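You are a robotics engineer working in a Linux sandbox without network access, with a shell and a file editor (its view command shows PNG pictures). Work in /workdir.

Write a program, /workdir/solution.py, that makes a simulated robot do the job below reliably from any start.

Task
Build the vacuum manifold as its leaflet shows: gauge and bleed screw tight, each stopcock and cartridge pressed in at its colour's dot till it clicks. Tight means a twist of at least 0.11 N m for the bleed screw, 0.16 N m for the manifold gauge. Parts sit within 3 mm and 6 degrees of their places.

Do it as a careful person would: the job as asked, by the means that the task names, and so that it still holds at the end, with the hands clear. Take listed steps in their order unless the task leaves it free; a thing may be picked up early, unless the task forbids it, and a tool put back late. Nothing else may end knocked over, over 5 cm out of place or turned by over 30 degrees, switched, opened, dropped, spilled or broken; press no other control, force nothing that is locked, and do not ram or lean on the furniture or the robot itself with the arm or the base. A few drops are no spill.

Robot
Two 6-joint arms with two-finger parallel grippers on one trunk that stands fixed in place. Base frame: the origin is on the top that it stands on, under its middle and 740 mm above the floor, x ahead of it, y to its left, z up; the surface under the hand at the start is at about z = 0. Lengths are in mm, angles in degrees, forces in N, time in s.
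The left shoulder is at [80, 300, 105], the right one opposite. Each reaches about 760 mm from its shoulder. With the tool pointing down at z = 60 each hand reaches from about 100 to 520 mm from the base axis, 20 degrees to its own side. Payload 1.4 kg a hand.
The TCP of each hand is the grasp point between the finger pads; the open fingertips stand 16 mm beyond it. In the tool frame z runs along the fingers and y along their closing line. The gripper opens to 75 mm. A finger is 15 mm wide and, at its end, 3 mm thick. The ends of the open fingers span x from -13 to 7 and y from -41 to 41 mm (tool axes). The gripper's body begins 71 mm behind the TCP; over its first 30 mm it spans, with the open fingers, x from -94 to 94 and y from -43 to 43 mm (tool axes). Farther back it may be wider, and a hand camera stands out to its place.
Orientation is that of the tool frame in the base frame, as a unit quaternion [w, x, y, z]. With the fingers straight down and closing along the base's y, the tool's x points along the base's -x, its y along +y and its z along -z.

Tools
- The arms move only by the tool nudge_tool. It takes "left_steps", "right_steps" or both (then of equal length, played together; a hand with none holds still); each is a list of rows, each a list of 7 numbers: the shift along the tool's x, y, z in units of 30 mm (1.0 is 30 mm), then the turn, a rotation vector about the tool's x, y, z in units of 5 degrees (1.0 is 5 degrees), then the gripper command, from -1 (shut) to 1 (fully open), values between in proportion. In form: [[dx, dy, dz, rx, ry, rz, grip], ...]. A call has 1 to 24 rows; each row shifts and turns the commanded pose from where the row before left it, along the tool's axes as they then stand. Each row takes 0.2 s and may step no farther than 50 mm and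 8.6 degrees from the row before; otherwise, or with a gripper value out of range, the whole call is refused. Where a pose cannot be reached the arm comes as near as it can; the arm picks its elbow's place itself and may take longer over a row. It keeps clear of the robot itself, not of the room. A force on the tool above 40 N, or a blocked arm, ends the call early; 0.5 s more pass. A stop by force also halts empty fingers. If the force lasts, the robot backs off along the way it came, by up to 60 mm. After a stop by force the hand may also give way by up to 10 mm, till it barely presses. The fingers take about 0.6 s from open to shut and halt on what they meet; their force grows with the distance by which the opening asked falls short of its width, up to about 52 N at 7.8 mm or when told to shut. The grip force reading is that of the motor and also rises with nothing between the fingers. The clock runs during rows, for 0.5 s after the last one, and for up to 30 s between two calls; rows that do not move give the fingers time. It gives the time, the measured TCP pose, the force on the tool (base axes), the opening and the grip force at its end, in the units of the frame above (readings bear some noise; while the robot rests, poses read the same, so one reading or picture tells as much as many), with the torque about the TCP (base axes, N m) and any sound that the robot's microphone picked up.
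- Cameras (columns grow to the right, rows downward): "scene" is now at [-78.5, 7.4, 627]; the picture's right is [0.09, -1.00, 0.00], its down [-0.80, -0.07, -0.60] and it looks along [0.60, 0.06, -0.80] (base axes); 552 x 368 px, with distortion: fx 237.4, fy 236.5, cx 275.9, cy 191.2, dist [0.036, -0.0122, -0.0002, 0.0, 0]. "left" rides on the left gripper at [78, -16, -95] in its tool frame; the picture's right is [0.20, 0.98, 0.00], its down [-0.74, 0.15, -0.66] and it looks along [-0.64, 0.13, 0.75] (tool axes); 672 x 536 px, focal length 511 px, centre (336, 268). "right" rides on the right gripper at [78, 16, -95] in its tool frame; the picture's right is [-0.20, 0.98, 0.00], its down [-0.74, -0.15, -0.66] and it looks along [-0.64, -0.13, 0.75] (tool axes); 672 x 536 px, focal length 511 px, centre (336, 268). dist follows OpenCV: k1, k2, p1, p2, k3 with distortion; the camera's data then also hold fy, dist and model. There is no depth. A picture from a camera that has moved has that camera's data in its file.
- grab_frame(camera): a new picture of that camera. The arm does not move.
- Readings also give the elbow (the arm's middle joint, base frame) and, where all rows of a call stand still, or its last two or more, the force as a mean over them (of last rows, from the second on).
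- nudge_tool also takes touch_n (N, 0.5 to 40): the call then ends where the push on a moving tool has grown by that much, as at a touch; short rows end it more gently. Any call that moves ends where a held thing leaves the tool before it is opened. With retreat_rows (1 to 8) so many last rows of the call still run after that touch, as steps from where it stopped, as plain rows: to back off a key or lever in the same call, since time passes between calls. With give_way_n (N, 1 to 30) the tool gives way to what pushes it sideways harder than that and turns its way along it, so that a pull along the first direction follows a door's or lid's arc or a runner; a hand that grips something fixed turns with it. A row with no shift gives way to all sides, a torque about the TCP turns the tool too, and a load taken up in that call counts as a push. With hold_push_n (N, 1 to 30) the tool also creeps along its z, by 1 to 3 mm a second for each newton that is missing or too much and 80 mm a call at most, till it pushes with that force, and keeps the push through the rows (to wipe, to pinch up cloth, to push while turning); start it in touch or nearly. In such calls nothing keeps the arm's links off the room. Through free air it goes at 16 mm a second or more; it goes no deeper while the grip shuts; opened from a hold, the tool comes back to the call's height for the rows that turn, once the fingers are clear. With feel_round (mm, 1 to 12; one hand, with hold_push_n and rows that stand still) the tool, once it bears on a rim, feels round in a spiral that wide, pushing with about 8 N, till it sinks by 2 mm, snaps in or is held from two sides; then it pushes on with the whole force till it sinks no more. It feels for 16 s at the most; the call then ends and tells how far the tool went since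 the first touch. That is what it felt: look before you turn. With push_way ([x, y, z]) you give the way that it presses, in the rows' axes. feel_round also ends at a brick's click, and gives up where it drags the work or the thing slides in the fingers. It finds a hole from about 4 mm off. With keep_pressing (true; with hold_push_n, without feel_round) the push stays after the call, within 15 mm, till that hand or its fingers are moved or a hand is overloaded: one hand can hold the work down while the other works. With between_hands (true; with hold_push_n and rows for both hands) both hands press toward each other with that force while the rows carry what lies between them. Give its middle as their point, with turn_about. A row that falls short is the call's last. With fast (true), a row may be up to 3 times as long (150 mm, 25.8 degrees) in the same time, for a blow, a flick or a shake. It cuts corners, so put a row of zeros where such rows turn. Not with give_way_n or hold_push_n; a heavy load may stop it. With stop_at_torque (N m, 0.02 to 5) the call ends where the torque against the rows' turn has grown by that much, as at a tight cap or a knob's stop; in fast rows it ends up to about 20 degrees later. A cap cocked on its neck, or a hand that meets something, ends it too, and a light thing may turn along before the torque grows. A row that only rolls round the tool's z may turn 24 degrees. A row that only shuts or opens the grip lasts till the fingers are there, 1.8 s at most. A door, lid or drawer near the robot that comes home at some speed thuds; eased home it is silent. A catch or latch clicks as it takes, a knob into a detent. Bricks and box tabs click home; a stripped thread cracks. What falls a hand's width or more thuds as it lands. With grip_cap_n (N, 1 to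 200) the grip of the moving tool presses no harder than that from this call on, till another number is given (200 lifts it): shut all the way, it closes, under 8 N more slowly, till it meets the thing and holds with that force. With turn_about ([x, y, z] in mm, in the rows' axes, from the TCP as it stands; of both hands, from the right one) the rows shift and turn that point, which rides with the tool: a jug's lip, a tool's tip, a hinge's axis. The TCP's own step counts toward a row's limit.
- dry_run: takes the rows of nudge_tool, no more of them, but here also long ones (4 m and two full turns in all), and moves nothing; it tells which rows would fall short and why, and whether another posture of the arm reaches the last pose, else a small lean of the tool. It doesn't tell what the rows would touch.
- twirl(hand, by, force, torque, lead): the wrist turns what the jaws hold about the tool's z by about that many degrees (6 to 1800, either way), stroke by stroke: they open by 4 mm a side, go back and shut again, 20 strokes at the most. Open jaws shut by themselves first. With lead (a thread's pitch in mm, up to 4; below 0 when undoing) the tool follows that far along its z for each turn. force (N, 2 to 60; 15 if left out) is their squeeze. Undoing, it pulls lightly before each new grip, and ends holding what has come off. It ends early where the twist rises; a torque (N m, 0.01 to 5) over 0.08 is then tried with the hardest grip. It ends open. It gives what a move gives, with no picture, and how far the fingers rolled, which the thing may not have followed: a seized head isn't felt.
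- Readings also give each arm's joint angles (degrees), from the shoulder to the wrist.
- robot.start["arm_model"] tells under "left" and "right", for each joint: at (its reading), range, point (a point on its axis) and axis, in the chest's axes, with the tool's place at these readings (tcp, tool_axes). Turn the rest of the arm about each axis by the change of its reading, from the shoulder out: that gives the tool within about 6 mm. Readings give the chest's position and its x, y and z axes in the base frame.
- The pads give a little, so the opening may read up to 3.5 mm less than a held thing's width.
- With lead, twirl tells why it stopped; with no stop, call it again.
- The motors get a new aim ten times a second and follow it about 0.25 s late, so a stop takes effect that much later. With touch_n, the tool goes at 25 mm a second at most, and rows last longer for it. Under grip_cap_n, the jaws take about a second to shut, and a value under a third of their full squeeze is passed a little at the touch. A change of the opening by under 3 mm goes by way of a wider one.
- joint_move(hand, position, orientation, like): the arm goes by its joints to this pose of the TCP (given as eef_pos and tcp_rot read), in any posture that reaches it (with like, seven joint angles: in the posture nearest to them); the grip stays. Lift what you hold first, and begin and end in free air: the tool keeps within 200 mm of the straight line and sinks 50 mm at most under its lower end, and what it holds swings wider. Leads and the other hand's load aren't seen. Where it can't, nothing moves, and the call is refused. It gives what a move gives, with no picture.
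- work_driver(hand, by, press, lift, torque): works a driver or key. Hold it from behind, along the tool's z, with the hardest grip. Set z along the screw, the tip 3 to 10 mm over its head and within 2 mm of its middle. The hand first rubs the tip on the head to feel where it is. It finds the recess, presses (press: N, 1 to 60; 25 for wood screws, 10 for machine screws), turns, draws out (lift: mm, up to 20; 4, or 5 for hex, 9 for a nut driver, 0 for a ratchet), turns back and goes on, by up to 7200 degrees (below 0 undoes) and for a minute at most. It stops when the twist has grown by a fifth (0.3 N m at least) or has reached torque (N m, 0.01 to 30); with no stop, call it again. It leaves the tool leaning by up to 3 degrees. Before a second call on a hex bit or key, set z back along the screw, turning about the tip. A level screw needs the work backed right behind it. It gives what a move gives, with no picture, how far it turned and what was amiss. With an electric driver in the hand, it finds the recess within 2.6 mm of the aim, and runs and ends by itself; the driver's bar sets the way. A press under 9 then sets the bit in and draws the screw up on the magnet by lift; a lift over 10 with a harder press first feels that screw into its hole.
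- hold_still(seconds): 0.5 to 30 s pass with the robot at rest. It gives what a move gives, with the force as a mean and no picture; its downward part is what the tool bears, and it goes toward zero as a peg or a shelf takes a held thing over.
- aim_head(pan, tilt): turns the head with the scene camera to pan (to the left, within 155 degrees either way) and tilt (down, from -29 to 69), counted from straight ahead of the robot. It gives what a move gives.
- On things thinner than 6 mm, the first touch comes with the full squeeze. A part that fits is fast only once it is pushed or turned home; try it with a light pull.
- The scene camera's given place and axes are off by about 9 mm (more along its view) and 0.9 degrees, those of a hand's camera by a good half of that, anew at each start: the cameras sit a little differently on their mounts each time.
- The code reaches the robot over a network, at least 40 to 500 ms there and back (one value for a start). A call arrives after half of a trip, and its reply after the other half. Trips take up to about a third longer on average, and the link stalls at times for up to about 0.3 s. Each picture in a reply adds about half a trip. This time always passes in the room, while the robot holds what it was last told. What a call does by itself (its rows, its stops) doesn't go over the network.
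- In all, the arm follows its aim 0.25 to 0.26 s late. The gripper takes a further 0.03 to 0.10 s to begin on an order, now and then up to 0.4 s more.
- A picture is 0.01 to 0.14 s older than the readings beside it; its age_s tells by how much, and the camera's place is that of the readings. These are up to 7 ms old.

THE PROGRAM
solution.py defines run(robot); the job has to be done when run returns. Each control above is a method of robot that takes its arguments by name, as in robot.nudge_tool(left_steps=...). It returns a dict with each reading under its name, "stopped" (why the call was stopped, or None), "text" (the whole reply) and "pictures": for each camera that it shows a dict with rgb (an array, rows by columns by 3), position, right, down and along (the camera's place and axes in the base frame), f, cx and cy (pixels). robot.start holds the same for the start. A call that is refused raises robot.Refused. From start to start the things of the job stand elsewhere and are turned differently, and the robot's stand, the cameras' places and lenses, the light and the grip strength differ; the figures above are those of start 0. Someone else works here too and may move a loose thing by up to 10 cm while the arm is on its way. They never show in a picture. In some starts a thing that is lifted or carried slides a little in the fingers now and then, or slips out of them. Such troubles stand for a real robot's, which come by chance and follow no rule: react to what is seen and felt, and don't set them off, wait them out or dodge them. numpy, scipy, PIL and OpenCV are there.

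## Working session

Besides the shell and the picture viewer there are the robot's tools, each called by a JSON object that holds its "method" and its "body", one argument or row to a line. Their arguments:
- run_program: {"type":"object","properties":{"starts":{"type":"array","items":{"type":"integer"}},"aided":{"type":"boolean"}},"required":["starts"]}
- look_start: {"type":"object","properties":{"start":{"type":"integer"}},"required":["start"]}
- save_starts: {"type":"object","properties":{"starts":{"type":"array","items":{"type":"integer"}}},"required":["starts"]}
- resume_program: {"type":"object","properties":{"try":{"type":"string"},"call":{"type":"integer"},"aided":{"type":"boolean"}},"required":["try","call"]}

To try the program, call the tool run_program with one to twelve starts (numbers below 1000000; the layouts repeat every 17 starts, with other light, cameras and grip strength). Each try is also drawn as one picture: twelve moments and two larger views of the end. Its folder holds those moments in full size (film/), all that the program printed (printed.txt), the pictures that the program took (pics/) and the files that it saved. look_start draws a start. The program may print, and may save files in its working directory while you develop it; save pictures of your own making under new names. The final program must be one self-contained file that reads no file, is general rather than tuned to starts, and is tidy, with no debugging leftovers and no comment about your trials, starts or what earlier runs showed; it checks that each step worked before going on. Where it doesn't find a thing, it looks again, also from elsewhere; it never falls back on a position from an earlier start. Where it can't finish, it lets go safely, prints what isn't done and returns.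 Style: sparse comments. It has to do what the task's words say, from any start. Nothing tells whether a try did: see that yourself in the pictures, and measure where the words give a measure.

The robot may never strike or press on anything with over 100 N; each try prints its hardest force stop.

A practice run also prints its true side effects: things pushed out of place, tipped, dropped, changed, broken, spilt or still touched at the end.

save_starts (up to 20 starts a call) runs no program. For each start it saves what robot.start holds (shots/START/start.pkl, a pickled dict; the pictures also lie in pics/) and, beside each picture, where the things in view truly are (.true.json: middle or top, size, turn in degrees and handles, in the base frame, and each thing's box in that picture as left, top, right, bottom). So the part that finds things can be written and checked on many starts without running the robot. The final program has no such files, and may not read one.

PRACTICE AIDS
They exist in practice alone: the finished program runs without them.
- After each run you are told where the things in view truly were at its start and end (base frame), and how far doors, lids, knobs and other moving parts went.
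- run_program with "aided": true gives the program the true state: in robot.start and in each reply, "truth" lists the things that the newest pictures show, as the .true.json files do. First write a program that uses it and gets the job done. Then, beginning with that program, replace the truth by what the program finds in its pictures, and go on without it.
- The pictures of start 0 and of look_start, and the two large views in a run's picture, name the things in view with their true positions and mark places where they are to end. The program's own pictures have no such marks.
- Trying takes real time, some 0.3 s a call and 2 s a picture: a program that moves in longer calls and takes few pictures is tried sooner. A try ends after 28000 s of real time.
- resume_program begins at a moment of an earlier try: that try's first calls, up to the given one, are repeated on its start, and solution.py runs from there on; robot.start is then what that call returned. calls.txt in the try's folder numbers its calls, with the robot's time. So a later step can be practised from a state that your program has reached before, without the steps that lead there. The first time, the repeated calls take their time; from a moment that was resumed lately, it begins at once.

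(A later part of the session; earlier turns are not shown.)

```bash
cd /workdir && cat src/j_job.py
```

```text
# ---------------------------------------------------------------- the job

Hold = namedtuple('Hold', 'width height spare squeeze weight lift round pitches')
HOLDS = {'insert': Hold(32, 17.5, 18, 8, .5, 25, False, (0, 8, 16)),
         'vial': Hold(16.7, 41, 14, 4.5, 0, 28, True, (0, 8, 16, 24)),
         'chamber': Hold(58, 65, 17, 58, 3, 18, False, (20, 25, 30, 35, 40)),
         'lid': Hold(58, 18, 17, 58, 2.5, 25, False, (0, 8, 16, 24, 32)),
         'screw': Hold(22, 21.5, 16, 22, 0, 22, True, (0, 10, 20, 30, 36)),
         'gauge': Hold(42, 33, 16, 42, .5, 22, True, (0, 10, 20, 30, 36)),
         'stopcock': Hold(13, 39, 14, 13, 0, 32, True, (0, 10, 20, 28, 35, 42)),
         'cartridge': Hold(15.2, 50, 16, 15.2, 0, 34, True, (10, 20, 28, 35, 42))}
# Length and width of the long parts where they fit, and whether they go into (1) or over (-1) their seats.
FITS = {'insert': (136, 32, 1), 'chamber': (242, 50, -1), 'lid': (241, 49, 1)}
# The way of their leading corner (x, y, z from the rim's corner) and how much they pitch and roll meanwhile.
HOOK = ((-3, -3, 4, 1, 1), (-3, -3, -4, 1, 1), (3.5, -3, -4.5, 1, 1), (2.5, -3, -4, 0, 1), (0, 3.5, -4.5, 0, 1),
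        (0, 3, -5.5, 0, 0), (0, 0, -7, 0, 0))
STEEP = [(side * pitch, sink) for pitch in range(0, 170, 7) for side in (1, -1) for sink in (0, 3, 6)]
ON_BACK = Pose(Z * 24, rot(X * 180))  # turns the lid over so that its plate stays in place
THREADED = ('screw', 'gauge')
STROKE = 78
PARKS = ((310, 295, 215, 24), (400, 320, 250, 45), (290, 330, 330, 55))
MAJOR = ('insert', 'base', 'lid', 'right tray', 'left tray', 'chamber')

# A part goes depth mm into its parent; a threaded one then ends at the height tight.
Step = namedtuple('Step', 'part parent seat depth snaps tight', defaults=(False, None))
LEAFLET = [Step('insert', 'base', flat(POCKET, 0, 11), 7),
           *(Step(f'vial {i + 1}', 'insert', flat(-x, 0, 0), 18) for i, x in enumerate(WELLS)),
           Step('chamber', 'base', flat(0, 0, 11), 7),
           Step('lid', 'chamber', flat(0, 0, 67), 7),
           Step('screw', 'lid', flat(SCREW_PORT, 0, 13.3), 3.7, tight=7.5),
           Step('gauge', 'lid', flat(GAUGE_PORT, 0, 12.3), 4.7, tight=8),
           *(Step(f'{colour} stopcock', 'lid', flat(x, 0, -4), 21, True) for colour, x in PORTS.items()),
           *(Step(f'{colour} cartridge', f'{colour} stopcock', flat(0, 0, 38.2), 8.4, True) for colour in PORTS)]


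def sort_of(body):
    return body.kind.split()[-1]


def on_back(body):
    return body.kind == 'lid' and body.pose.tilt > 90


def any_turn(body):
    return HOLDS[sort_of(body)].round and sort_of(body) != 'stopcock'


def ends_of(body):
    """The points of a part that have to meet their places."""
    return np.zeros((1, 3)) if HOLDS[sort_of(body)].round else np.outer([1, -1], X) * body.shape.skin[:, 0].max()


def grasps(sort, pitch, sink):
    """Poses of the tool in the frame of the part, each with what speaks against it.

    Steep grasps, for a part that has fallen over, have a sink: how far the pads stay short of its axis.
    """
    hold = HOLDS[sort]
    if sink is not None:
        height = 46.5 if sort == 'stopcock' else hold.height - (abs(pitch) > 125) * {'screw': 11, 'gauge': 6}.get(sort, 0)
        ways = [(heading, height, sink * np.sign(pitch), 2 * sink + 8 * (pitch < 0)) for heading in range(0, 360, 15)]
    elif sort == 'stopcock':
        ways = [(side + off, hold.height + 1.3 * abs(off) ** .5 * (abs(off) > 8), 0, 5 * (abs(off) > 8) + abs(off) / 5)
                for side in (90, 270) for off in (0, 8, -8, 20, -20, 35, -35, 50, -50)]
    elif hold.round:
        ways = [(heading, hold.height, 0, 0) for heading in range(0, 360, 15)]
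    else:
        ways = [(heading, hold.height, along, along / 4) for heading in (0, 180) for along in (0, 25, 45)]
    for heading, height, short, cost in ways:
        R = hand_axes(heading, pitch)
        yield Pose(rot(Z * heading) @ [-short, 0, height] - R @ PAD, R), cost + abs(pitch) / 3


def backed(tool, distance):
    """The tool raised within the plane of its pads."""
    return tool.moved(unit(Z - tool.R[:, 1] * tool.R[2, 1]) * distance)


class Job:
    def __init__(self, robot):
        self.robot, self.world = robot, World()
        self.left, self.right = (Arm(robot, self.world, side) for side in ('left', 'right'))
        self.head = Head(robot, self.world)
        self.table = Body(self.world, 'table')
        self.named, self.homes, self.balked = {}, {}, Counter()

    def other(self, arm):
        return self.right if arm is self.left else self.left

    def nearest(self, point):
        return sorted(self.world.arms, key=lambda arm: -arm.sign * point[1])

    # ------------------------------------------------------------ looking

    def stock(self, kind):
        body = self.named[kind] = self.world.add(kind, None, flat(0, 0, 0, -90), np.zeros(6))
        for i, (part, at) in enumerate(STOCK.get(kind, ())):
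            play = .6 if part == 'vial' else .3
            thing = self.world.add(part, body, Pose(at), [play, play, .1, .5, .5, 2 if 'stopcock' in part else .01])
            thing.name = f'vial {i + 1}' if part == 'vial' else part
            self.named[thing.name] = thing
        return body

    def survey(self):
        """Finds the large things with the scene camera, then learns the errors of both arms on them."""
        pic = self.head.picture()
        for kind in MAJOR:
            body = self.stock(kind)
            y = {'left tray': 230, 'right tray': -230}.get(kind, 0)
            for i, pan in enumerate((0, 12, -12, None)):
                if self.world.seek(pic, body, (335, y), (245, 210), body.shape.need - .04 * i):
                    break
                if pan is None:
                    raise Trouble(f'the {kind} is nowhere to be seen')
                self.robot.aim_head(pan=pan + y / 12, tilt=48)
                pic = self.head.picture()
        self.world.put_wall(wall_in(pic) + 15)
        for arm in self.world.arms:
            self.world.see(arm.picture(), [arm])
        for arm in (self.right, self.left):
            tray = arm.side + ' tray'
            for kind, turn in ((tray, 0), ('lid', 20), ('base', -25), ('insert', 30), (tray, -50)):
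                self.look(arm, self.named[kind], turn * arm.sign)
            self.park(arm)
        pic.pose = pic.camera.pose
        self.world.put_wall(wall_in(pic) + 3)
        # The clear chamber shows poorly from afar.
        chamber = self.named['chamber']
        if not any(self.look(arm, chamber, 25 * -arm.sign) for arm in self.nearest(chamber.pose.p)):
            chamber.lose()

    def missing(self, pic, shown):
        """The things on the table that are not in their places, though this share of them is in view."""
        for body in self.world.things:
            if body.parent is None and body.kind in MAJOR:
                fit = self.world.fit(pic.thin_lines() if body.kind == 'chamber' else pic, body.family())
                whole = Edges(pic, [(b.shape, b.pose) for b in body.family()], []).n
                if fit.edges.n > shown * whole and fit.share < body.shape.need:
                    yield body, fit.share

    def check_table(self, suspicious=False):
        """Finds again whatever has been moved on the table; true if something was."""
        if not suspicious and not any(self.missing(self.head.picture(), .7)):
            return False
        for arm in self.world.arms:
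            self.park(arm)
        pic, moved = self.head.picture(), False
        for body, share in list(self.missing(pic, .3)):
            was = body.pose
            if self.world.seek(pic, body, was.p, (130, 130), max(share + .15, body.shape.need)):
                print(f'the {body.name} has been moved by {norm(body.pose.p - was.p):.0f} mm')
                moved = True
        return moved

    def glance(self, arm, *focus):
        """Takes a picture and corrects all that it shows; gives the things that were seen."""
        arm.latest = pic = arm.picture()
        world, groups, seen = self.world, [], []
        for body in world.things:
            covered = body.kind == 'insert' and self.named['chamber'].parent is self.named['base']
            if body.kind in MAJOR and not isinstance(body.parent, Arm) and not covered:
                group = [body]
                for member in group:
                    group += [b for b in world.things if b.parent is member and b.kind not in MAJOR and b not in focus]
                count = Edges(pic, [(b.shape, b.pose) for b in group], world.scene(group)).n
                if count > (12 if body in focus else 50):
                    groups.append((count, group))
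        groups = [group for _, group in sorted(groups, key=lambda g: -g[0])]
        groups += [[body] for body in focus if all(body is not group[0] for group in groups)]
        for slides in ((0,), (3, 10)):
            for group in groups:
                roots = {body.root for body in focus} - {body.root for body in seen}
                if (slides == (0,) or group[0].root in roots) and world.see(pic, group, slides):
                    seen.append(group[0])
        return seen

    def hidden(self, arm, part):
        """Whether other things hide a stray part from the hand's camera."""
        shown, whole = (Edges(arm.latest, [(part.shape, part.pose)], others).n for others in (self.world.scene([part]), []))
        return part.parent is None and shown < .45 * whole

    @staticmethod
    def viewpoint(arm, point, turn, pitch, distance):
        """The tool's pose for a view of the point just past the fingertips; turn counts from the arm's plane."""
        R = hand_axes(arm.bearing(point) + turn, pitch)
        return Pose(point - R @ (arm.camera.local.p + unit([-.5, .1 * arm.sign, .86]) * distance), R)

    def view(self, arm, point, tools, without=()):
        """Goes to the first of the poses that has room and a free view of the point; false if none has."""
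        eyes = np.array([tool @ arm.camera.local.p for tool in tools])
        for tool in itertools.compress(tools, self.world.in_sight(point, eyes, [arm, *without])):
            q = arm.solve(tool)
            if q is not None and arm.gaps([q])[0] > 33:
                with contextlib.suppress(Blocked):
                    arm.travel(q, 30)
                    return True
        return False

    def look(self, arm, body, turn=0.):
        """Looks at a thing from nearby; true if it was seen."""
        point = body.pose @ (Z * body.shape.skin[:, 2].max())
        tools = [self.viewpoint(arm, point, turn + swing, pitch, distance) for pitch, distance, swing
                 in itertools.product((5, 15, 25, -8, 38), (215, 240, 265), (0, -25, 25))]
        self.park(self.other(arm))
        return self.view(arm, point, tools, body.family()) and body in self.glance(arm, body)

    def watch(self, arm, part):
        """Brings the free hand to where it sees the other hand's part from another side."""
        point = min(part.pose @ (ends_of(part) * .6 + Z * 10), key=lambda end: norm(end - arm.pose.p))
        sight = unit(point - self.other(arm).camera.pose.p)
        tools = {}
        for turn, pitch, distance in itertools.product((0, -20, 20, -40, 40), (0, 15, 30, 45, 60), (230, 280, 330, 390)):
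            tool = self.viewpoint(arm, point, turn, pitch, distance)
            tools[tool] = distance / 3 + abs(turn) / 2 + 60 * abs(unit(point - tool @ arm.camera.local.p) @ sight)
        return self.view(arm, point, sorted(tools, key=tools.get), [part])

    def park(self, arm, *work):
        """Takes the hand aside, clear of the other one at the poses of its work."""
        other = self.other(arm)
        places = [arm.reach(Pose([x, y * arm.sign, z], hand_axes(0, pitch)), None) for x, y, z, pitch in PARKS]
        path = np.array([other.q] + [q for q in map(other.solve, work) if q is not None])
        q = max(places, key=lambda q: min(other.arm_gaps(path, q).min(), 30))
        if np.abs(q - arm.q).max() > 5:
            arm.travel(q)

    # ------------------------------------------------------------ taking and placing

    def stance(self, arm, part, tool, lift, slack=5, steep=False):
        """What speaks against working with the tool at this pose and above it."""
        hold = HOLDS[sort_of(part)]
        skin = gripper_shape(arm.side, round(min(hold.width + hold.spare, OPEN))).skin
        if tool.R[2, 2] > -.1 or abs(tool.R[2, 1]) > .55 or (tool @ skin)[:, 2].min() < 0:
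            return np.inf
        tips = self.world.clearance(tool @ skin[skin[:, 2] > 0], [*self.world.arms, part]).min() if steep else 9
        margin = .4 * slack if steep else 1.7
        q = arm.solve(tool, margin=margin) if tips > 0 else None
        high = None if q is None else arm.solve(backed(tool, lift), q, margin)
        if high is None:
            return np.inf
        tight = 2.5 * max(0, slack - min(arm.slack(q), arm.slack(high))) + 6 * max(0, 2.5 - tips)
        own = arm.own_gaps([q, high], skin).min()
        skin = np.vstack([backed(tool, h) @ skin[skin[:, 2] < (20 if h else 0)] for h in (0, 12, 30)])
        gap = min(own / 2, self.world.clearance(skin, [*self.world.arms, part]).min())
        return (np.inf if gap < 1 else 60 / min(gap, 14)) + tight + abs(q[5]) / 20 + abs(q[4] - 90) / 10

    def plan(self, part, seats, depth, attempt, fallen=False):
        """The arm and its grasp for which the part and the first seat that will do are within reach and clear."""
        sort, best = sort_of(part), (np.inf,)
        hold, steep = HOLDS[sort], fallen and sort not in FITS
        styles = STEEP if steep else [(pitch, None) for pitch in (range(-14, 64, 7) if fallen else hold.pitches)]
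        free, side = steep or any_turn(part), ON_BACK if on_back(part) else Pose()

        @lru_cache(None)
        def choices(arm, pitch, sink):
            tools, costs = zip(*((side @ tool, cost) for tool, cost in grasps(sort, pitch, sink)))
            costs = costs + self.world.rng.uniform(0, 6 * min(attempt, 3), len(costs))
            if steep:
                eyes = np.array([backed(part.pose @ tool, 18) @ arm.camera.local.p for tool in tools])
                costs += 25 * ~self.world.in_sight(part.pose @ (Z * hold.height), eyes, [*self.world.arms, part])
            return tools, costs + [self.stance(arm, part, part.pose @ tool, hold.lift + 12, 5, steep) for tool in tools]
        for seat in seats:
            for arm, (pitch, sink) in itertools.product(self.nearest(part.pose.p), styles):
                across = 30 * (part.pose.p[1] * arm.sign < -120) + 40 * self.balked[part, arm]
                if across + abs(pitch) / 3 + 8 > best[0]:
                    continue
                tools, picks = choices(arm, pitch, sink)
                puts = np.array([self.stance(arm, part, seat @ tool, depth + 21, 9, steep)
                                 if across + (picks.min() if free else cost) < best[0] else np.inf
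                                 for tool, cost in zip(tools, picks)])
< truncated lines 272-551 >
...      hold = HOLDS[sort_of(part)]
        arm.command([arm.q + (arm.aim - arm.q) * share for share in (.75, .5, .35, .25)])  # a tug would undo a click
        arm.held, arm.weight, arm.way = None, 0., np.zeros(6)
        part.put(parent, seat, [.45, .45, play, .4, .4, 5 if sort_of(part) == 'stopcock' else .3])
        arm.grip(hold.width + hold.spare)
        arm.rise(30)

    def sits(self, arm, part, seat):
        seen = part in self.glance(arm, part)
        if not seen:
            part.loosen([1, 1, 3, 2, 2, 1])
            seen = self.look(arm, part) or self.look(arm, part, 40 * arm.sign)
        note('left at', part.local.minus(seat), seen)
        off = part.local.minus(seat)
        return seen and abs(self.height(part, part.parent, seat)) < 2.6 and norm(off[:2]) < 2.5 and norm(off[3:]) < 6

    def install(self, step, attempt):
        """Brings a part into its seat; true if that is all that it needs."""
        part, parent = self.named[step.part], self.named[step.parent]
        if part.parent in self.world.arms:
            part.slide(1.5)
        else:
            self.fetch(part, parent.pose @ step.seat, step.depth, attempt)
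        if part.kind == 'lid' and part.local.tilt < 108:
            self.hand_over(part.parent, parent.pose @ step.seat, step.depth)
        arm = part.parent
        # Stood loosely in its port, a stopcock that had fallen over can be taken anew with its handle the right way.
        loosely = arm.steep and sort_of(part) == 'stopcock'
        if loosely:
            step = step._replace(seat=raised(step.seat, 13), depth=8, snaps=False)
        seat = self.facing(arm, parent, step.seat, step.depth)
        if not seat and arm.steep:
            self.put_down(arm)
            raise Trouble(f'the {part.name} has to be taken another way')
        seat = seat or step.seat
        helpers = self.carry(arm, parent, seat, step.depth, attempt > 0 or part.kind in MAJOR)
        self.world.clicked = False
        try:
            if not any(self.enter(arm, parent, seat, step, helpers, i) for i in range(7)):
                raise Trouble(f'the {part.name} does not go in')
        except Trouble:
            if not (arm.held and self.world.clicked):  # what has clicked in must not be lifted again
                raise
        self.release(arm, parent, seat, 2 if step.snaps else .4)
        seated = not loosely and self.sits(arm, part, seat)
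        if loosely or not (seated or self.world.clicked):
            part.lose()
            raise Trouble(f'the {part.name} does not sit in its place yet')
        return seated and self.world.clicked if step.snaps else not step.tight

    def secure(self, step, attempt):
        """Presses once more on a part that has come loose after its click, or stands too high."""
        part, parent = self.named[step.part], self.named[step.parent]
        seat = step.seat @ flat(0, 0, 0, part.local.yaw * any_turn(part))
        plan = self.plan(part, [parent.pose @ seat], 0, attempt)
        if not plan:
            raise Trouble(f'no grasp for the {part.name}')
        arm = plan[0]
        self.take(part, *plan)
        try:
            if not self.world.clicked:
                arm.line(self.above(arm, parent, seat, 0), 2)
            self.push(arm, parent, seat, min(13 + 3 * attempt, 26))
        finally:
            if arm.held:
                self.release(arm, parent, seat)
        if not self.world.clicked:
            raise Trouble(f'the {part.name} has not clicked in')

    # ------------------------------------------------------------ turning

    def wrench(self, arm, step, pitch, roll):
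        """The tool round the knob, leaning by pitch and turned clockwise by roll from the arm's plane."""
        part = self.named[step.part]
        middle = part.parent.pose @ [*part.local.p[:2], step.tight + HOLDS[step.part].height + .5]
        R = hand_axes(arm.bearing(middle) - roll, pitch)
        return Pose(middle - R @ PAD, R)

    def tighten(self, step):
        part, hold = self.named[step.part], HOLDS[step.part]
        costs = {(arm, pitch): pitch / 3 + norm(part.pose.p - arm.chain.points[0]) / 20
                 + max(self.stance(arm, part, self.wrench(arm, step, pitch, roll), 3) for roll in (-STROKE, -40, 0, 40, STROKE))
                 for arm in self.world.arms for pitch in (0, 8, 16, 24, 32)}
        arm, pitch = min(costs, key=costs.get)
        if costs[arm, pitch] == np.inf:
            raise Trouble(f'no way to turn the {part.name}')

        def sweep(start, end, pace=7.4, **options):
            rolls = np.linspace(start, end, int(abs(end - start) / pace) + 2)[1:]
            return arm.follow(arm.angles([self.wrench(arm, step, pitch, roll) for roll in rolls]), **options)

        def take(opening):
            arm.grip(opening)
            if arm.width < hold.width - 3.5:
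                raise Trouble(f'the fingers missed the {part.name}')

        def let_go():
            arm.opening = hold.width + 14
            arm.command([arm.q] * 3)
            return wrap(arm.bearing(part.pose.p) - arm.pose.yaw + 180)

        def holds():
            """Whether the knob bears a hard twist without giving way."""
            for _ in range(45):
                yielded, borne = arm.twist(-Z * .58), arm.reply[arm.side + '_wrist_torque'][2]
                note('hold', yielded, arm.reply[arm.side + '_wrist_torque'])
                if yielded < .45 and borne > .32:
                    return True
                if yielded > 2 and borne < .12 or arm.slack(arm.q) < 1:
                    break
            return False

        hover = raised(self.wrench(arm, step, pitch + 12, 0), 32)
        self.park(self.other(arm), hover)
        arm.opening = hold.width + 16
        arm.travel(hover)
        if part not in self.glance(arm, part):
            raise Trouble(f'the {part.name} is not where it was')
        arm.line(self.wrench(arm, step, pitch, 0), 6)
        self.glance(arm, part)
        note('wrench', arm.side, pitch, costs[arm, pitch])
        seat = Pose([*step.seat.p[:2], step.tight])
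        part.put(part.parent, Pose([*part.local.p[:2], step.tight]), [.4, .4, 2, .3, .3, .01])
        roll, tight = 0, False
        for _ in range(24):
            sweep(roll, -STROKE)
            take(hold.width - 4)
            free = sweep(-STROKE, STROKE, stop_at_torque=.12)
            note('stroke', arm.width, arm.reply[arm.side + '_ft_force'], arm.reply[arm.side + '_wrist_torque'], arm.pose.minus(self.wrench(arm, step, pitch, STROKE)))
            if not free:
                sweep(let_go(), -45)
                take(0)
                free = sweep(-45, -3, 2, stop_at_torque=.25)
                note('twist', free, arm.q[5], arm.aim[5], arm.reply[arm.side + '_wrist_torque'])
                tight = holds()
            roll = let_go()
            if tight:
                break
        arm.line(hover)
        if not (tight and self.sits(arm, part, seat)):
            raise Trouble(f'the {part.name} is not tight')

    # ------------------------------------------------------------ finding a part again

    def peek(self, point, way, distance, before=None):
        """A picture of the point from as near a direction as an arm gets, and apart from a picture before; or None."""
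        views = []
        for i, arm in enumerate(self.nearest(point)):
            for turn, pitch, more in itertools.product(range(-100, 101, 20), (-20, -8, 5, 15, 25, 38), (0, 40)):
                tool = self.viewpoint(arm, point, turn, pitch, distance + more)
                sight = unit(tool @ arm.camera.local.p - point)
                alike = 10 * max(sight @ unit(before.pose.p - point) - .88, 0) if before else 0
                views.append((sight @ unit(way) - alike - .15 * i - more / 1000, arm, tool))
        for _, arm, tool in sorted(views, key=lambda view: -view[0]):
            if arm.solve(tool) is not None:
                with contextlib.suppress(Blocked):
                    self.park(self.other(arm), tool)
                    if self.view(arm, point, [tool]):
                        self.glance(arm)
                        arm.latest.pose, arm.latest.others = arm.camera.pose, self.world.scene()
                        return arm.latest

    @contextlib.contextmanager
    def sparing(self, shape, pose):
        """Keeps the arms off a thing that is not yet known."""
        self.world.room.append((shape, pose))
        try:
            yield
        finally:
            self.world.room.pop()

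    def suspects(self, finder, near):
        """Lists of poses, each for one thing that looks like the part; the table is searched outward from near."""
        if finder.sort in FITS:
            pic = self.head.picture()
            pic.others = self.world.scene()
            yield from finder.fallen(pic, near)
        points = sorted(itertools.product((170, 330, 490), range(-360, 361, 180)), key=lambda xy: norm(xy - near.p[:2]))
        heights = relief(self.world.scene(self.world.arms))
        for way, xy in itertools.product((Z, Z - X + Y, Z - X - Y), [near.p[:2], *points]):
            pic = self.peek(np.r_[xy, heights(np.array(xy)) + 8], way, 290)
            if pic and finder.sort in FITS:
                yield from finder.fallen(pic, Pose(np.r_[xy, 0], near.R))
            elif pic:
                found = [finder.tumbled(pic, spot) for spot in finder.strays(pic)]
                yield from sorted(filter(None, found), key=lambda fits: -fits[0][0])

    def examine(self, finder, fits, holes):
        """Looks at a suspect from two sides; gives its pose if it is the part."""
        guess = fits[0][1]
        point = guess @ finder.middle
        back = unit((self.nearest(point)[0].chain.points[0] - point) * [1, 1, 0])
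        ways, distance = [Z + rot(Z * side) @ back for side in (50, -50)], 210
        if finder.sort in FITS:
            across = np.cross(Z, guess.R[:, 0])
            ways, distance = [Z + across * np.sign(across @ back) * lean for lean in (1.1, 0)], 250
        with self.sparing(finder.shape, guess):
            pics = [self.peek(point, ways[0], distance)]
            pics.append(pics[0] and self.peek(point, ways[1], distance, pics[0]))
        if not all(pics):
            return None
        poses = [pose for _, pose in fits[:6]] + [pose for pose in holes if norm(pose @ finder.middle - point) < 45]
        if finder.sort not in FITS:
            poses += [pose for _, pose in finder.tumbled(pics[0], point - Z * 10)[:5]] + [Pose(point - finder.middle - Z * 10)]
        share, pose = finder.ranked(pics, poses)[0]
        if finder.sort == 'stopcock':
            share, pose = finder.ranked(pics, [pose @ flat(0, 0, 0, spin) for spin in range(0, 360, 30)])[0]
        if finder.sort == 'lid' and (share < .85 or pose.tilt > 35):
            share, pose = finder.any_side(pics, [guess, pose])
        apart = self.world.clearance(pose @ (Z * HOLDS[finder.sort].height)[None], self.world.arms, False)[0] > 2
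        note('examined', '%.2f %.2f' % (fits[0][0], share), pose @ finder.middle, pose.tilt, apart)
        return pose if share > finder.shape.need + .12 and (apart or finder.sort in FITS) else None

    def find(self, step):
        """Looks for a part that has got away; true if it was found."""
        part, seat = self.named[step.part], self.named[step.parent].pose @ step.seat
        finder, holes = Finder(self.world, part), [seat, raised(seat, .7 * step.depth), self.homes.get(part, part.pose)]
        for arm in self.world.arms:
            arm.grip(OPEN)
        poses = (self.examine(finder, fits, holes) for fits in self.suspects(finder, part.pose)
                 if fits and fits[0][0] > part.shape.need)
        pose = next(filter(None, poses), None)
        if pose:
            part.put(None, self.mouth_up(finder, pose) if part.kind == 'vial' else pose, [1.2, 1.2, 1.2, 1.5, 1.5, 1.5])
            off = pose.p - seat.p
            if (step.tight or step.snaps and self.world.clicked) and norm(off[:2]) < 3 and off[2] < 3 and pose.tilt < 8:
                part.pass_to(self.named[step.parent])
            self.world.things.append(part)
        else:
            print(f'the {part.name} is nowhere to be seen')
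        return bool(pose)

    def mouth_up(self, finder, pose):
        """The pose of a vial, turned end for end if its bottom was taken for its top."""
        ends = [pose, pose @ Pose(Z * 55, rot(X * 180))]
        middle = pose @ (Z * 27.5)
        ends.sort(key=lambda end: -end.R[:, 2] @ (2.5 * Z + unit(self.nearest(middle)[0].chain.points[0] - middle)))
        with self.sparing(finder.shape, pose):
            pic = self.peek(ends[0] @ (Z * 55), ends[0].R[:, 2] + .4 * Z, 200)
        if pic is None:
            raise Trouble('the mouth of the vial cannot be seen')
        return ends[not finder.is_mouth(pic, finder.fit([pic], ends[0])[1])]

    # ------------------------------------------------------------ the whole

    def recover(self):
        """Brings the hands into the open after something went wrong."""
        for arm in self.world.arms:
            with contextlib.suppress(Trouble):
                if not arm.held and arm.width > arm.opening + 1:
                    arm.command([arm.q])
                    arm.grip(arm.width + 14)
                if arm.gaps([arm.q])[0] < 40:
                    arm.rise(35)
        for arm in self.world.arms * 2:
            if not arm.held:
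                with contextlib.suppress(Trouble):
                    self.park(arm)

    def let_go(self):
        """Lays down whatever a hand still holds."""
        for arm in self.world.arms:
            if arm.held:
                self.put_down(arm)

    def do(self, step):
        part, parent = self.named[step.part], self.named[step.parent]
        self.world.clicked = False
        for attempt in range(8):
            try:
                if attempt in (4, 6):
                    self.let_go()
                self.check_table()
                if not all(self.named[other.part] in self.world.things or self.find(other) for other in LEAFLET):
                    break
                if part.parent is not parent and self.install(step, attempt):
                    return
                return self.tighten(step) if step.tight else self.secure(step, attempt) if step.snaps else None
            except (Trouble, self.robot.Refused) as trouble:
                print(f'{trouble}; trying again')
                self.recover()
        raise Trouble(f'the {step.part} could not be fitted')


def run(robot):
    job, left = Job(robot), list(LEAFLET)
    try:
        job.survey()
        while left:
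            job.do(left[0])
            del left[0]
    except (Trouble, robot.Refused) as trouble:
        print(f'{trouble}. Not done: ' + ', '.join(step.part for step in left))
        with contextlib.suppress(Trouble, robot.Refused):
            job.let_go()
    else:
        print('The manifold is built.')
    job.recover()
```

```bash
cd /workdir && sed -n 268,555p src/j_job.py
```

```text
                tools, picks = choices(arm, pitch, sink)
                puts = np.array([self.stance(arm, part, seat @ tool, depth + 21, 9, steep)
                                 if across + (picks.min() if free else cost) < best[0] else np.inf
                                 for tool, cost in zip(tools, picks)])
                i, j = (picks.argmin(), puts.argmin()) if free else ((picks + puts).argmin(),) * 2
                if across + picks[i] + puts[j] < best[0]:
                    best = across + picks[i] + puts[j], arm, tools[i], steep
            if best[1:]:
                note('plan', best[1].side, 'cost %.0f' % best[0], best[2].p, best[2].R[:, 2], steep)
                return best[1:]

    def take(self, part, arm, grasp, steep):
        hold = HOLDS[sort_of(part)]
        self.park(self.other(arm), part.pose @ grasp, backed(part.pose @ grasp, hold.lift + 10))
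        arm.opening = min(hold.width + hold.spare, OPEN)
        self.balked[part, arm] += 1
        arm.travel(backed(part.pose @ grasp, hold.lift + 10))
        self.balked[part, arm] -= 1
        if part not in self.glance(arm, part) and not self.hidden(arm, part):
            if self.check_table(True):
                raise Trouble(f'the way to the {part.name} has changed')
            if not self.look(arm, part):
                part.lose()
                raise Trouble(f'the {part.name} is not where it was')
            arm.travel(backed(part.pose @ grasp, hold.lift + 10))
        arm.line(backed(part.pose @ grasp, 18))
        if not {part, part.parent} & {*self.glance(arm, part)} and not self.hidden(arm, part):
            if part.parent is None and part in self.homes:
                part.lose()
            raise Trouble(f'the {part.name} cannot be made out')
        arm.settle(backed(part.pose @ grasp, 18), 3, 1)
        self.close_on(part, arm, grasp, steep)
        self.homes[part] = part.pose

    @staticmethod
    def close_on(part, arm, grasp, steep):
        hold, height = HOLDS[sort_of(part)], (grasp @ PAD)[2]
        arm.line(part.pose @ grasp, 6)
        arm.settle(part.pose @ grasp, 1.3)
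        note('before grip', (arm.pose.inv() @ part.pose).inv().minus(grasp))
        arm.grip(hold.width - hold.squeeze)
        if not max(arm.opening + 1, hold.width - 4) < arm.width < hold.width + 5:
            arm.grip(hold.width + hold.spare)
            if not isinstance(part.parent, Arm):
                part.lose()
            raise Trouble(f'the fingers missed the {part.name}')
        part.pass_to(arm)
        part.loosen(np.multiply([.4, 1.5, .3, 2, 1, .01 if hold.round else 2], 1 + 2 * steep), height)
        part.pinch(height, hold.round)
        part.spin(15 * (steep and sort_of(part) == 'stopcock'))
        arm.held, arm.weight, arm.steep = part, hold.weight, steep

    def pick(self, part, arm, grasp, steep):
        self.take(part, arm, grasp, steep)
        arm.line(backed(arm.pose, HOLDS[sort_of(part)].lift), 8)
        self.check_hold(arm)
        if steep:
            arm.rise(50)
        note('in hand', part.local.inv().minus(grasp), arm.width)

    def fetch(self, part, seat, depth, attempt):
        """Takes a part so that it can go into its seat; one that lies badly is first laid down another way."""
        seat = part.pose if on_back(part) else seat
        plan = part.pose.tilt < 8 and self.plan(part, [seat], depth, attempt) or self.plan(part, [seat], depth, attempt, True)
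        if plan:
            return self.pick(part, *plan)
        plan = self.plan(part, self.bare_places(part), 9, attempt, True)
        if not plan:
            if part.kind == 'lid':
                self.draw_out(part, attempt)
            raise Trouble(f'no grasp for the {part.name}')
        self.pick(part, *plan)
        self.put_down(plan[0])
        raise Trouble(f'the {part.name} had to be laid down another way')

    def draw_out(self, part, attempt):
        """Draws a lid that lies or stands close by the chamber into the open with the tips of the shut fingers."""
        skin, middle = part.pose @ part.shape.skin, part.pose @ (Z * 10)
        out = unit(np.cross(Z, part.pose.R[:, 0]))
        out *= np.sign(out @ (middle - self.named['base'].pose.p))
        section = skin[np.abs(part.shape.skin[:, 0]) < 8]
        edge = section[(section @ (2 * Z - out)).argmax()]
        for behind, lean, arm, heading, pitch in itertools.product(
                (7, 4, 0, -4), (0, 12, 22, 30), self.nearest(edge), (0, 180), (0, 15)):
            R = rot(np.cross(Z, out) * lean) @ hand_axes(part.pose.yaw + heading, pitch)
            tool = Pose(edge - out * behind - R @ (Z * 16), R)
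            path = [raised(tool, 25), *(raised(tool, -5 - attempt % 3).moved(out * way) for way in (0, 25, 50))]
            angles = [arm.solve(pose, margin=3) for pose in [tool, *path]]
            if all(q is not None for q in angles) and arm.gaps(angles[:2], [part], 1).min() > 1.5:
                self.park(self.other(arm), *path)
                arm.opening = 0
                arm.travel(path[0])
                self.glance(arm, part)
                arm.trace([pose.moved(part.pose @ (Z * 10) - middle) for pose in path[1:]], 4)
                arm.rise(40)
                part.local = part.pose.moved(out * 50)
                return part.lose()

    def meeting(self, arm, seat, depth):
        """Where to hold the lid out, and the grasp with which the other hand can take it on to its seat."""
        part, other, ways = arm.held, self.other(arm), {}
        skin = gripper_shape(other.side, round(OPEN)).skin
        for heading, pitch, along in itertools.product((0, 180), (0, 8, 16, 24), (-45, 0, 45)):
            R = hand_axes(heading, pitch)
            grasp = Pose([along, 0, HOLDS['lid'].height - 1] - R @ PAD, R)
            apart = min(arm.shape.gap(part.local @ grasp @ skin).min(), 30)
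            cost = self.stance(other, part, seat @ grasp, depth + 21, 9) + abs(along) / 4 - apart if apart > 12 else np.inf
            for spin in range(0, 360, 45) if cost < np.inf else ():
                pose = Pose([330, 0, 280], rot(X * 90 * arm.sign) @ rot(Z * spin))
                stops = [(hand, hand.solve(pose @ tool, margin=6)) for hand, tool
                         in ((arm, part.local.inv()), (other, grasp), (other, raised(grasp, 45)))]
                if all(q is not None for _, q in stops):
                    ways[pose, grasp] = cost + pitch / 3 - min(hand.slack(q) for hand, q in stops)
        if not ways:
            raise Trouble(f'no way to hand the {part.name} over')
        note('meeting', min(ways.values()), *[v for p in min(ways, key=ways.get) for v in (p.p, rotvec(p.R))])
        return min(ways, key=ways.get)

    def hand_over(self, arm, seat, depth):
        """Passes a lid that was taken from below to the other hand."""
        part, other = arm.held, self.other(arm)
        pose, grasp = self.meeting(arm, seat, depth)
        self.park(other, pose @ part.local.inv())
        if arm.pose.p[2] < 150:
            arm.travel(arm.q - [0, 20, 0, 0, 0, 0])
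        arm.travel(pose @ part.local.inv())
        self.check_hold(arm)
        other.opening = OPEN
        other.travel(part.pose @ raised(grasp, 45))
        try:
            for height in (40, 30, 18):
                other.line(part.pose @ raised(grasp, height), 8)
                if part not in self.glance(other, part):
                    raise Trouble(f'the {other.side} hand cannot make out the {part.name}')
            self.close_on(part, other, grasp, False)
        except Trouble:
            other.rise(45, -other.pose.R[:, 2])
            raise
        arm.held, arm.weight, arm.way, arm.opening = None, 0., np.zeros(6), OPEN
        arm.command([arm.q] * 3)
        arm.rise(45, -arm.pose.R[:, 2])
        self.check_hold(other)

    def bare_places(self, part):
        """Poses for a part on the bare table: lying with its top away from an arm, or else as it is."""
        tilts = (55, 90, 104) if part.kind in THREADED else () if part.kind in FITS else (90,)
        spots = np.array(list(itertools.product(range(150, 481, 30), range(-330, 331, 30), [0])))
        rest = self.homes[part] if part.kind in FITS and part.parent in self.world.arms else part.pose
        for tilt, arm in itertools.product((*tilts, None), self.nearest(part.pose.p)):
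            attitude = rot(Y * tilt) if tilt else rot(-Z * arm.bearing(rest.p)) @ rest.R
            away = np.linalg.norm(spots - arm.chain.points[0] * [1, 1, 0], axis=1)
            poses = (flat(*spot[:2], -(part.shape.skin @ attitude[2]).min(), arm.bearing(spot)) @ Pose(R=attitude)
                     for spot in spots[np.argsort(np.abs(away - 270))])
            yield from itertools.islice((pose for pose in poses if self.world.clearance(
                (pose @ part.shape.skin) * [1, 1, 0] + Z * 36, [*self.world.arms, part]).min() > 35), 0, 9, 4)

    def put_down(self, arm):
        part = arm.held
        place = next(filter(None, (self.facing(arm, self.table, at, 9) for at in self.bare_places(part))), None)
        if not place:
            raise Trouble(f'no place for the {part.name}')
        self.park(self.other(arm), self.above(arm, self.table, place, 0))
        arm.travel(self.above(arm, self.table, place, 30))
        self.glance(arm)
        arm.line(self.above(arm, self.table, place, 1), 5)
        self.release(arm, self.table, place)
        part.lose()

    def check_hold(self, arm, *focus):
        """Measures the held part anew, as it may have slid between the pads; gives the things seen."""
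        arm.held.slide(.25)
        arm.held.spin(5 * (sort_of(arm.held) == 'stopcock'))
        seen = self.glance(arm, arm.held, *focus)
        if arm.held not in seen:
            raise Trouble(f'the {arm.held.name} cannot be made out in the hand')
        return seen

    def facing(self, arm, parent, seat, depth):
        """The seat, turned to suit the arm where the held part's turn is free; None if it is out of reach."""
        turns = range(0, 360, 5) if arm.steep else range(0, 360, 10) if any_turn(arm.held) else [0]
        costs = {turned: self.stance(arm, arm.held, self.above(arm, parent, turned, 0), depth + 21, 5 + 2 * arm.steep, arm.steep)
                 for turned in (seat @ flat(0, 0, 0, turn) for turn in turns)}
        return min(costs, key=costs.get) if min(costs.values()) < np.inf else None

    def carry(self, arm, parent, seat, depth, second_look):
        """Brings the held part over its seat; gives the other arm too if its camera looks on."""
        part, other = arm.held, self.other(arm)
        self.park(other, *(self.above(arm, parent, seat, height) for height in (0, depth + 20)))
        arm.travel(self.above(arm, parent, seat, depth + 20))
        seen = self.check_hold(arm, parent)
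        watched = second_look and self.watch(other, part)
        if watched:
            seen += self.glance(other, part, parent)
        if not any(body.root is parent.root for body in seen):
            raise Trouble(f'the {parent.name} is not where it was')
        return [other] if watched else []

    @staticmethod
    def above(arm, parent, seat, height):
        """The tool's pose with the held part this far above its seat."""
        return raised(parent.pose @ seat, height) @ arm.held.local.inv()

    @staticmethod
    def height(part, parent, seat):
        return ((parent.pose.inv() @ part.pose) @ ends_of(part))[:, 2].max() - seat.p[2]

    def push(self, arm, parent, seat, force):
        goal = self.above(arm, parent, seat, max(self.height(arm.held, parent, seat) - .5, 0))
        arm.press(goal, [-Z * force * share for share in (.4, .7, .9, 1, 1)], arm.held.pose.p)
        self.tell('pressed %g' % force, arm, parent, seat)

    def tell(self, what, arm, parent, seat):
        note(what, (parent.pose.inv() @ arm.held.pose).minus(seat), arm.reply[arm.side + '_ft_force'], self.world.clicked)

    def hook_in(self, arm, parent, seat, depth, helpers, attempt):
        """Sets a long part in by one corner, draws it against an end and a side of its seat, and levels it."""
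        part, ways = arm.held, []
        length, width, inward = FITS[part.kind]
        for signs in itertools.product((1, -1), (1, -1), (0,)):
            corner, locals_ = np.multiply(signs, [length, width, 0]) / 2, []
            for x, y, z, pitch, roll in HOOK:
                R = rot([-100 * roll / corner[1], 100 * pitch / corner[0], 0])
                locals_.append(Pose(corner - R @ corner + np.multiply(signs, [x, y, 0]) * inward + Z * (depth + z), R))
            if all(arm.solve(self.above(arm, parent, seat @ local, 0), arm.q) is not None for local in locals_):
                ways.append(locals_)
        if not ways:
            raise Trouble(f'no room to set the {part.name} in')
        first, *rest = ways[attempt % len(ways)]
        arm.line(self.above(arm, parent, seat @ first, 0), 6)
        self.inspect(arm, parent, helpers)
        arm.settle(self.above(arm, parent, seat @ first, 0), 1.8, 2)
        self.tell('hover', arm, parent, seat @ first)
        arm.trace([self.above(arm, parent, seat @ local, 0) for local in rest], 2.5)

    def peg_in(self, arm, parent, seat, depth, helpers, attempt):
        """Lowers a round part into its hole. It rocks upright on the way, as joints in motion follow best."""
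        part, angle = arm.held, 2.4 * attempt
        target = flat(*np.array([np.cos(angle), np.sin(angle)]) * .75 * np.sqrt(max(attempt - 1, 0))) @ seat
        axis = parent.pose.R.T @ unit((part.pose.p - arm.chain.points[0]) * [1, 1, 0])
        # A thread that has caught must not be lifted for another run-up: it would take the lid along.
        hover, within = (5.5, 1.3) if part.kind in THREADED else (3, .7)

        def over(height):
            return self.above(arm, parent, target.moved(np.r_[0, 0, 0, axis * .2 * height]), depth + height)
        for run_up in range(4):
            arm.line(over(hover + 9), 6)
            arm.line(over(hover), 2.5)
            if run_up == 0:
                self.inspect(arm, parent, helpers)
            self.tell('hover', arm, parent, target)
            *off, height = (parent.pose.inv() @ part.pose).p - target.p - Z * depth
            if norm(off) < within + .15 * run_up or height < .7 * hover - 3.3:
                break
        arm.line(over(min(height, -4)), 1.5)

    def inspect(self, arm, parent, helpers):
        self.check_hold(arm, parent)
        for helper in helpers:
            self.glance(helper, arm.held, parent)

    def enter(self, arm, parent, seat, step, helpers, attempt):
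        """One try at getting the held part home in its seat; true if it went."""
        part, world = arm.held, self.world
        (self.hook_in if part.kind in FITS else self.peg_in)(arm, parent, seat, step.depth, helpers, attempt)
        self.tell('down', arm, parent, seat)
        inside = step.depth - (.5 if step.tight else 2.4)
        home = inside if step.tight else max(2.2, .3 * step.depth)
        if self.height(part, parent, seat) > inside:
            self.push(arm, parent, seat, 3.5)
        for force in (13, 19, 26) if step.snaps else (4, 8):
            height = self.height(part, parent, seat)
            if height > (step.depth - .7 if step.snaps and force < 20 else inside) and not world.clicked:
                break
            if 3 < height < inside and not world.clicked:
                arm.line(self.above(arm, parent, seat, 0), 4)
            self.push(arm, parent, seat, force)
            if world.clicked if step.snaps else self.height(part, parent, seat) < home:
                return True
        arm.line(self.above(arm, parent, seat, step.depth + 12), 4)
        return False

    def release(self, arm, parent, seat, play=.4):
        part = arm.held
        hold = HOLDS[sort_of(part)]
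        arm.command([arm.q + (arm.aim - arm.q) * share for share in (.75, .5, .35, .25)])  # a tug would undo a click
        arm.held, arm.weight, arm.way = None, 0., np.zeros(6)
        part.put(parent, seat, [.45, .45, play, .4, .4, 5 if sort_of(part) == 'stopcock' else .3])
        arm.grip(hold.width + hold.spare)
```

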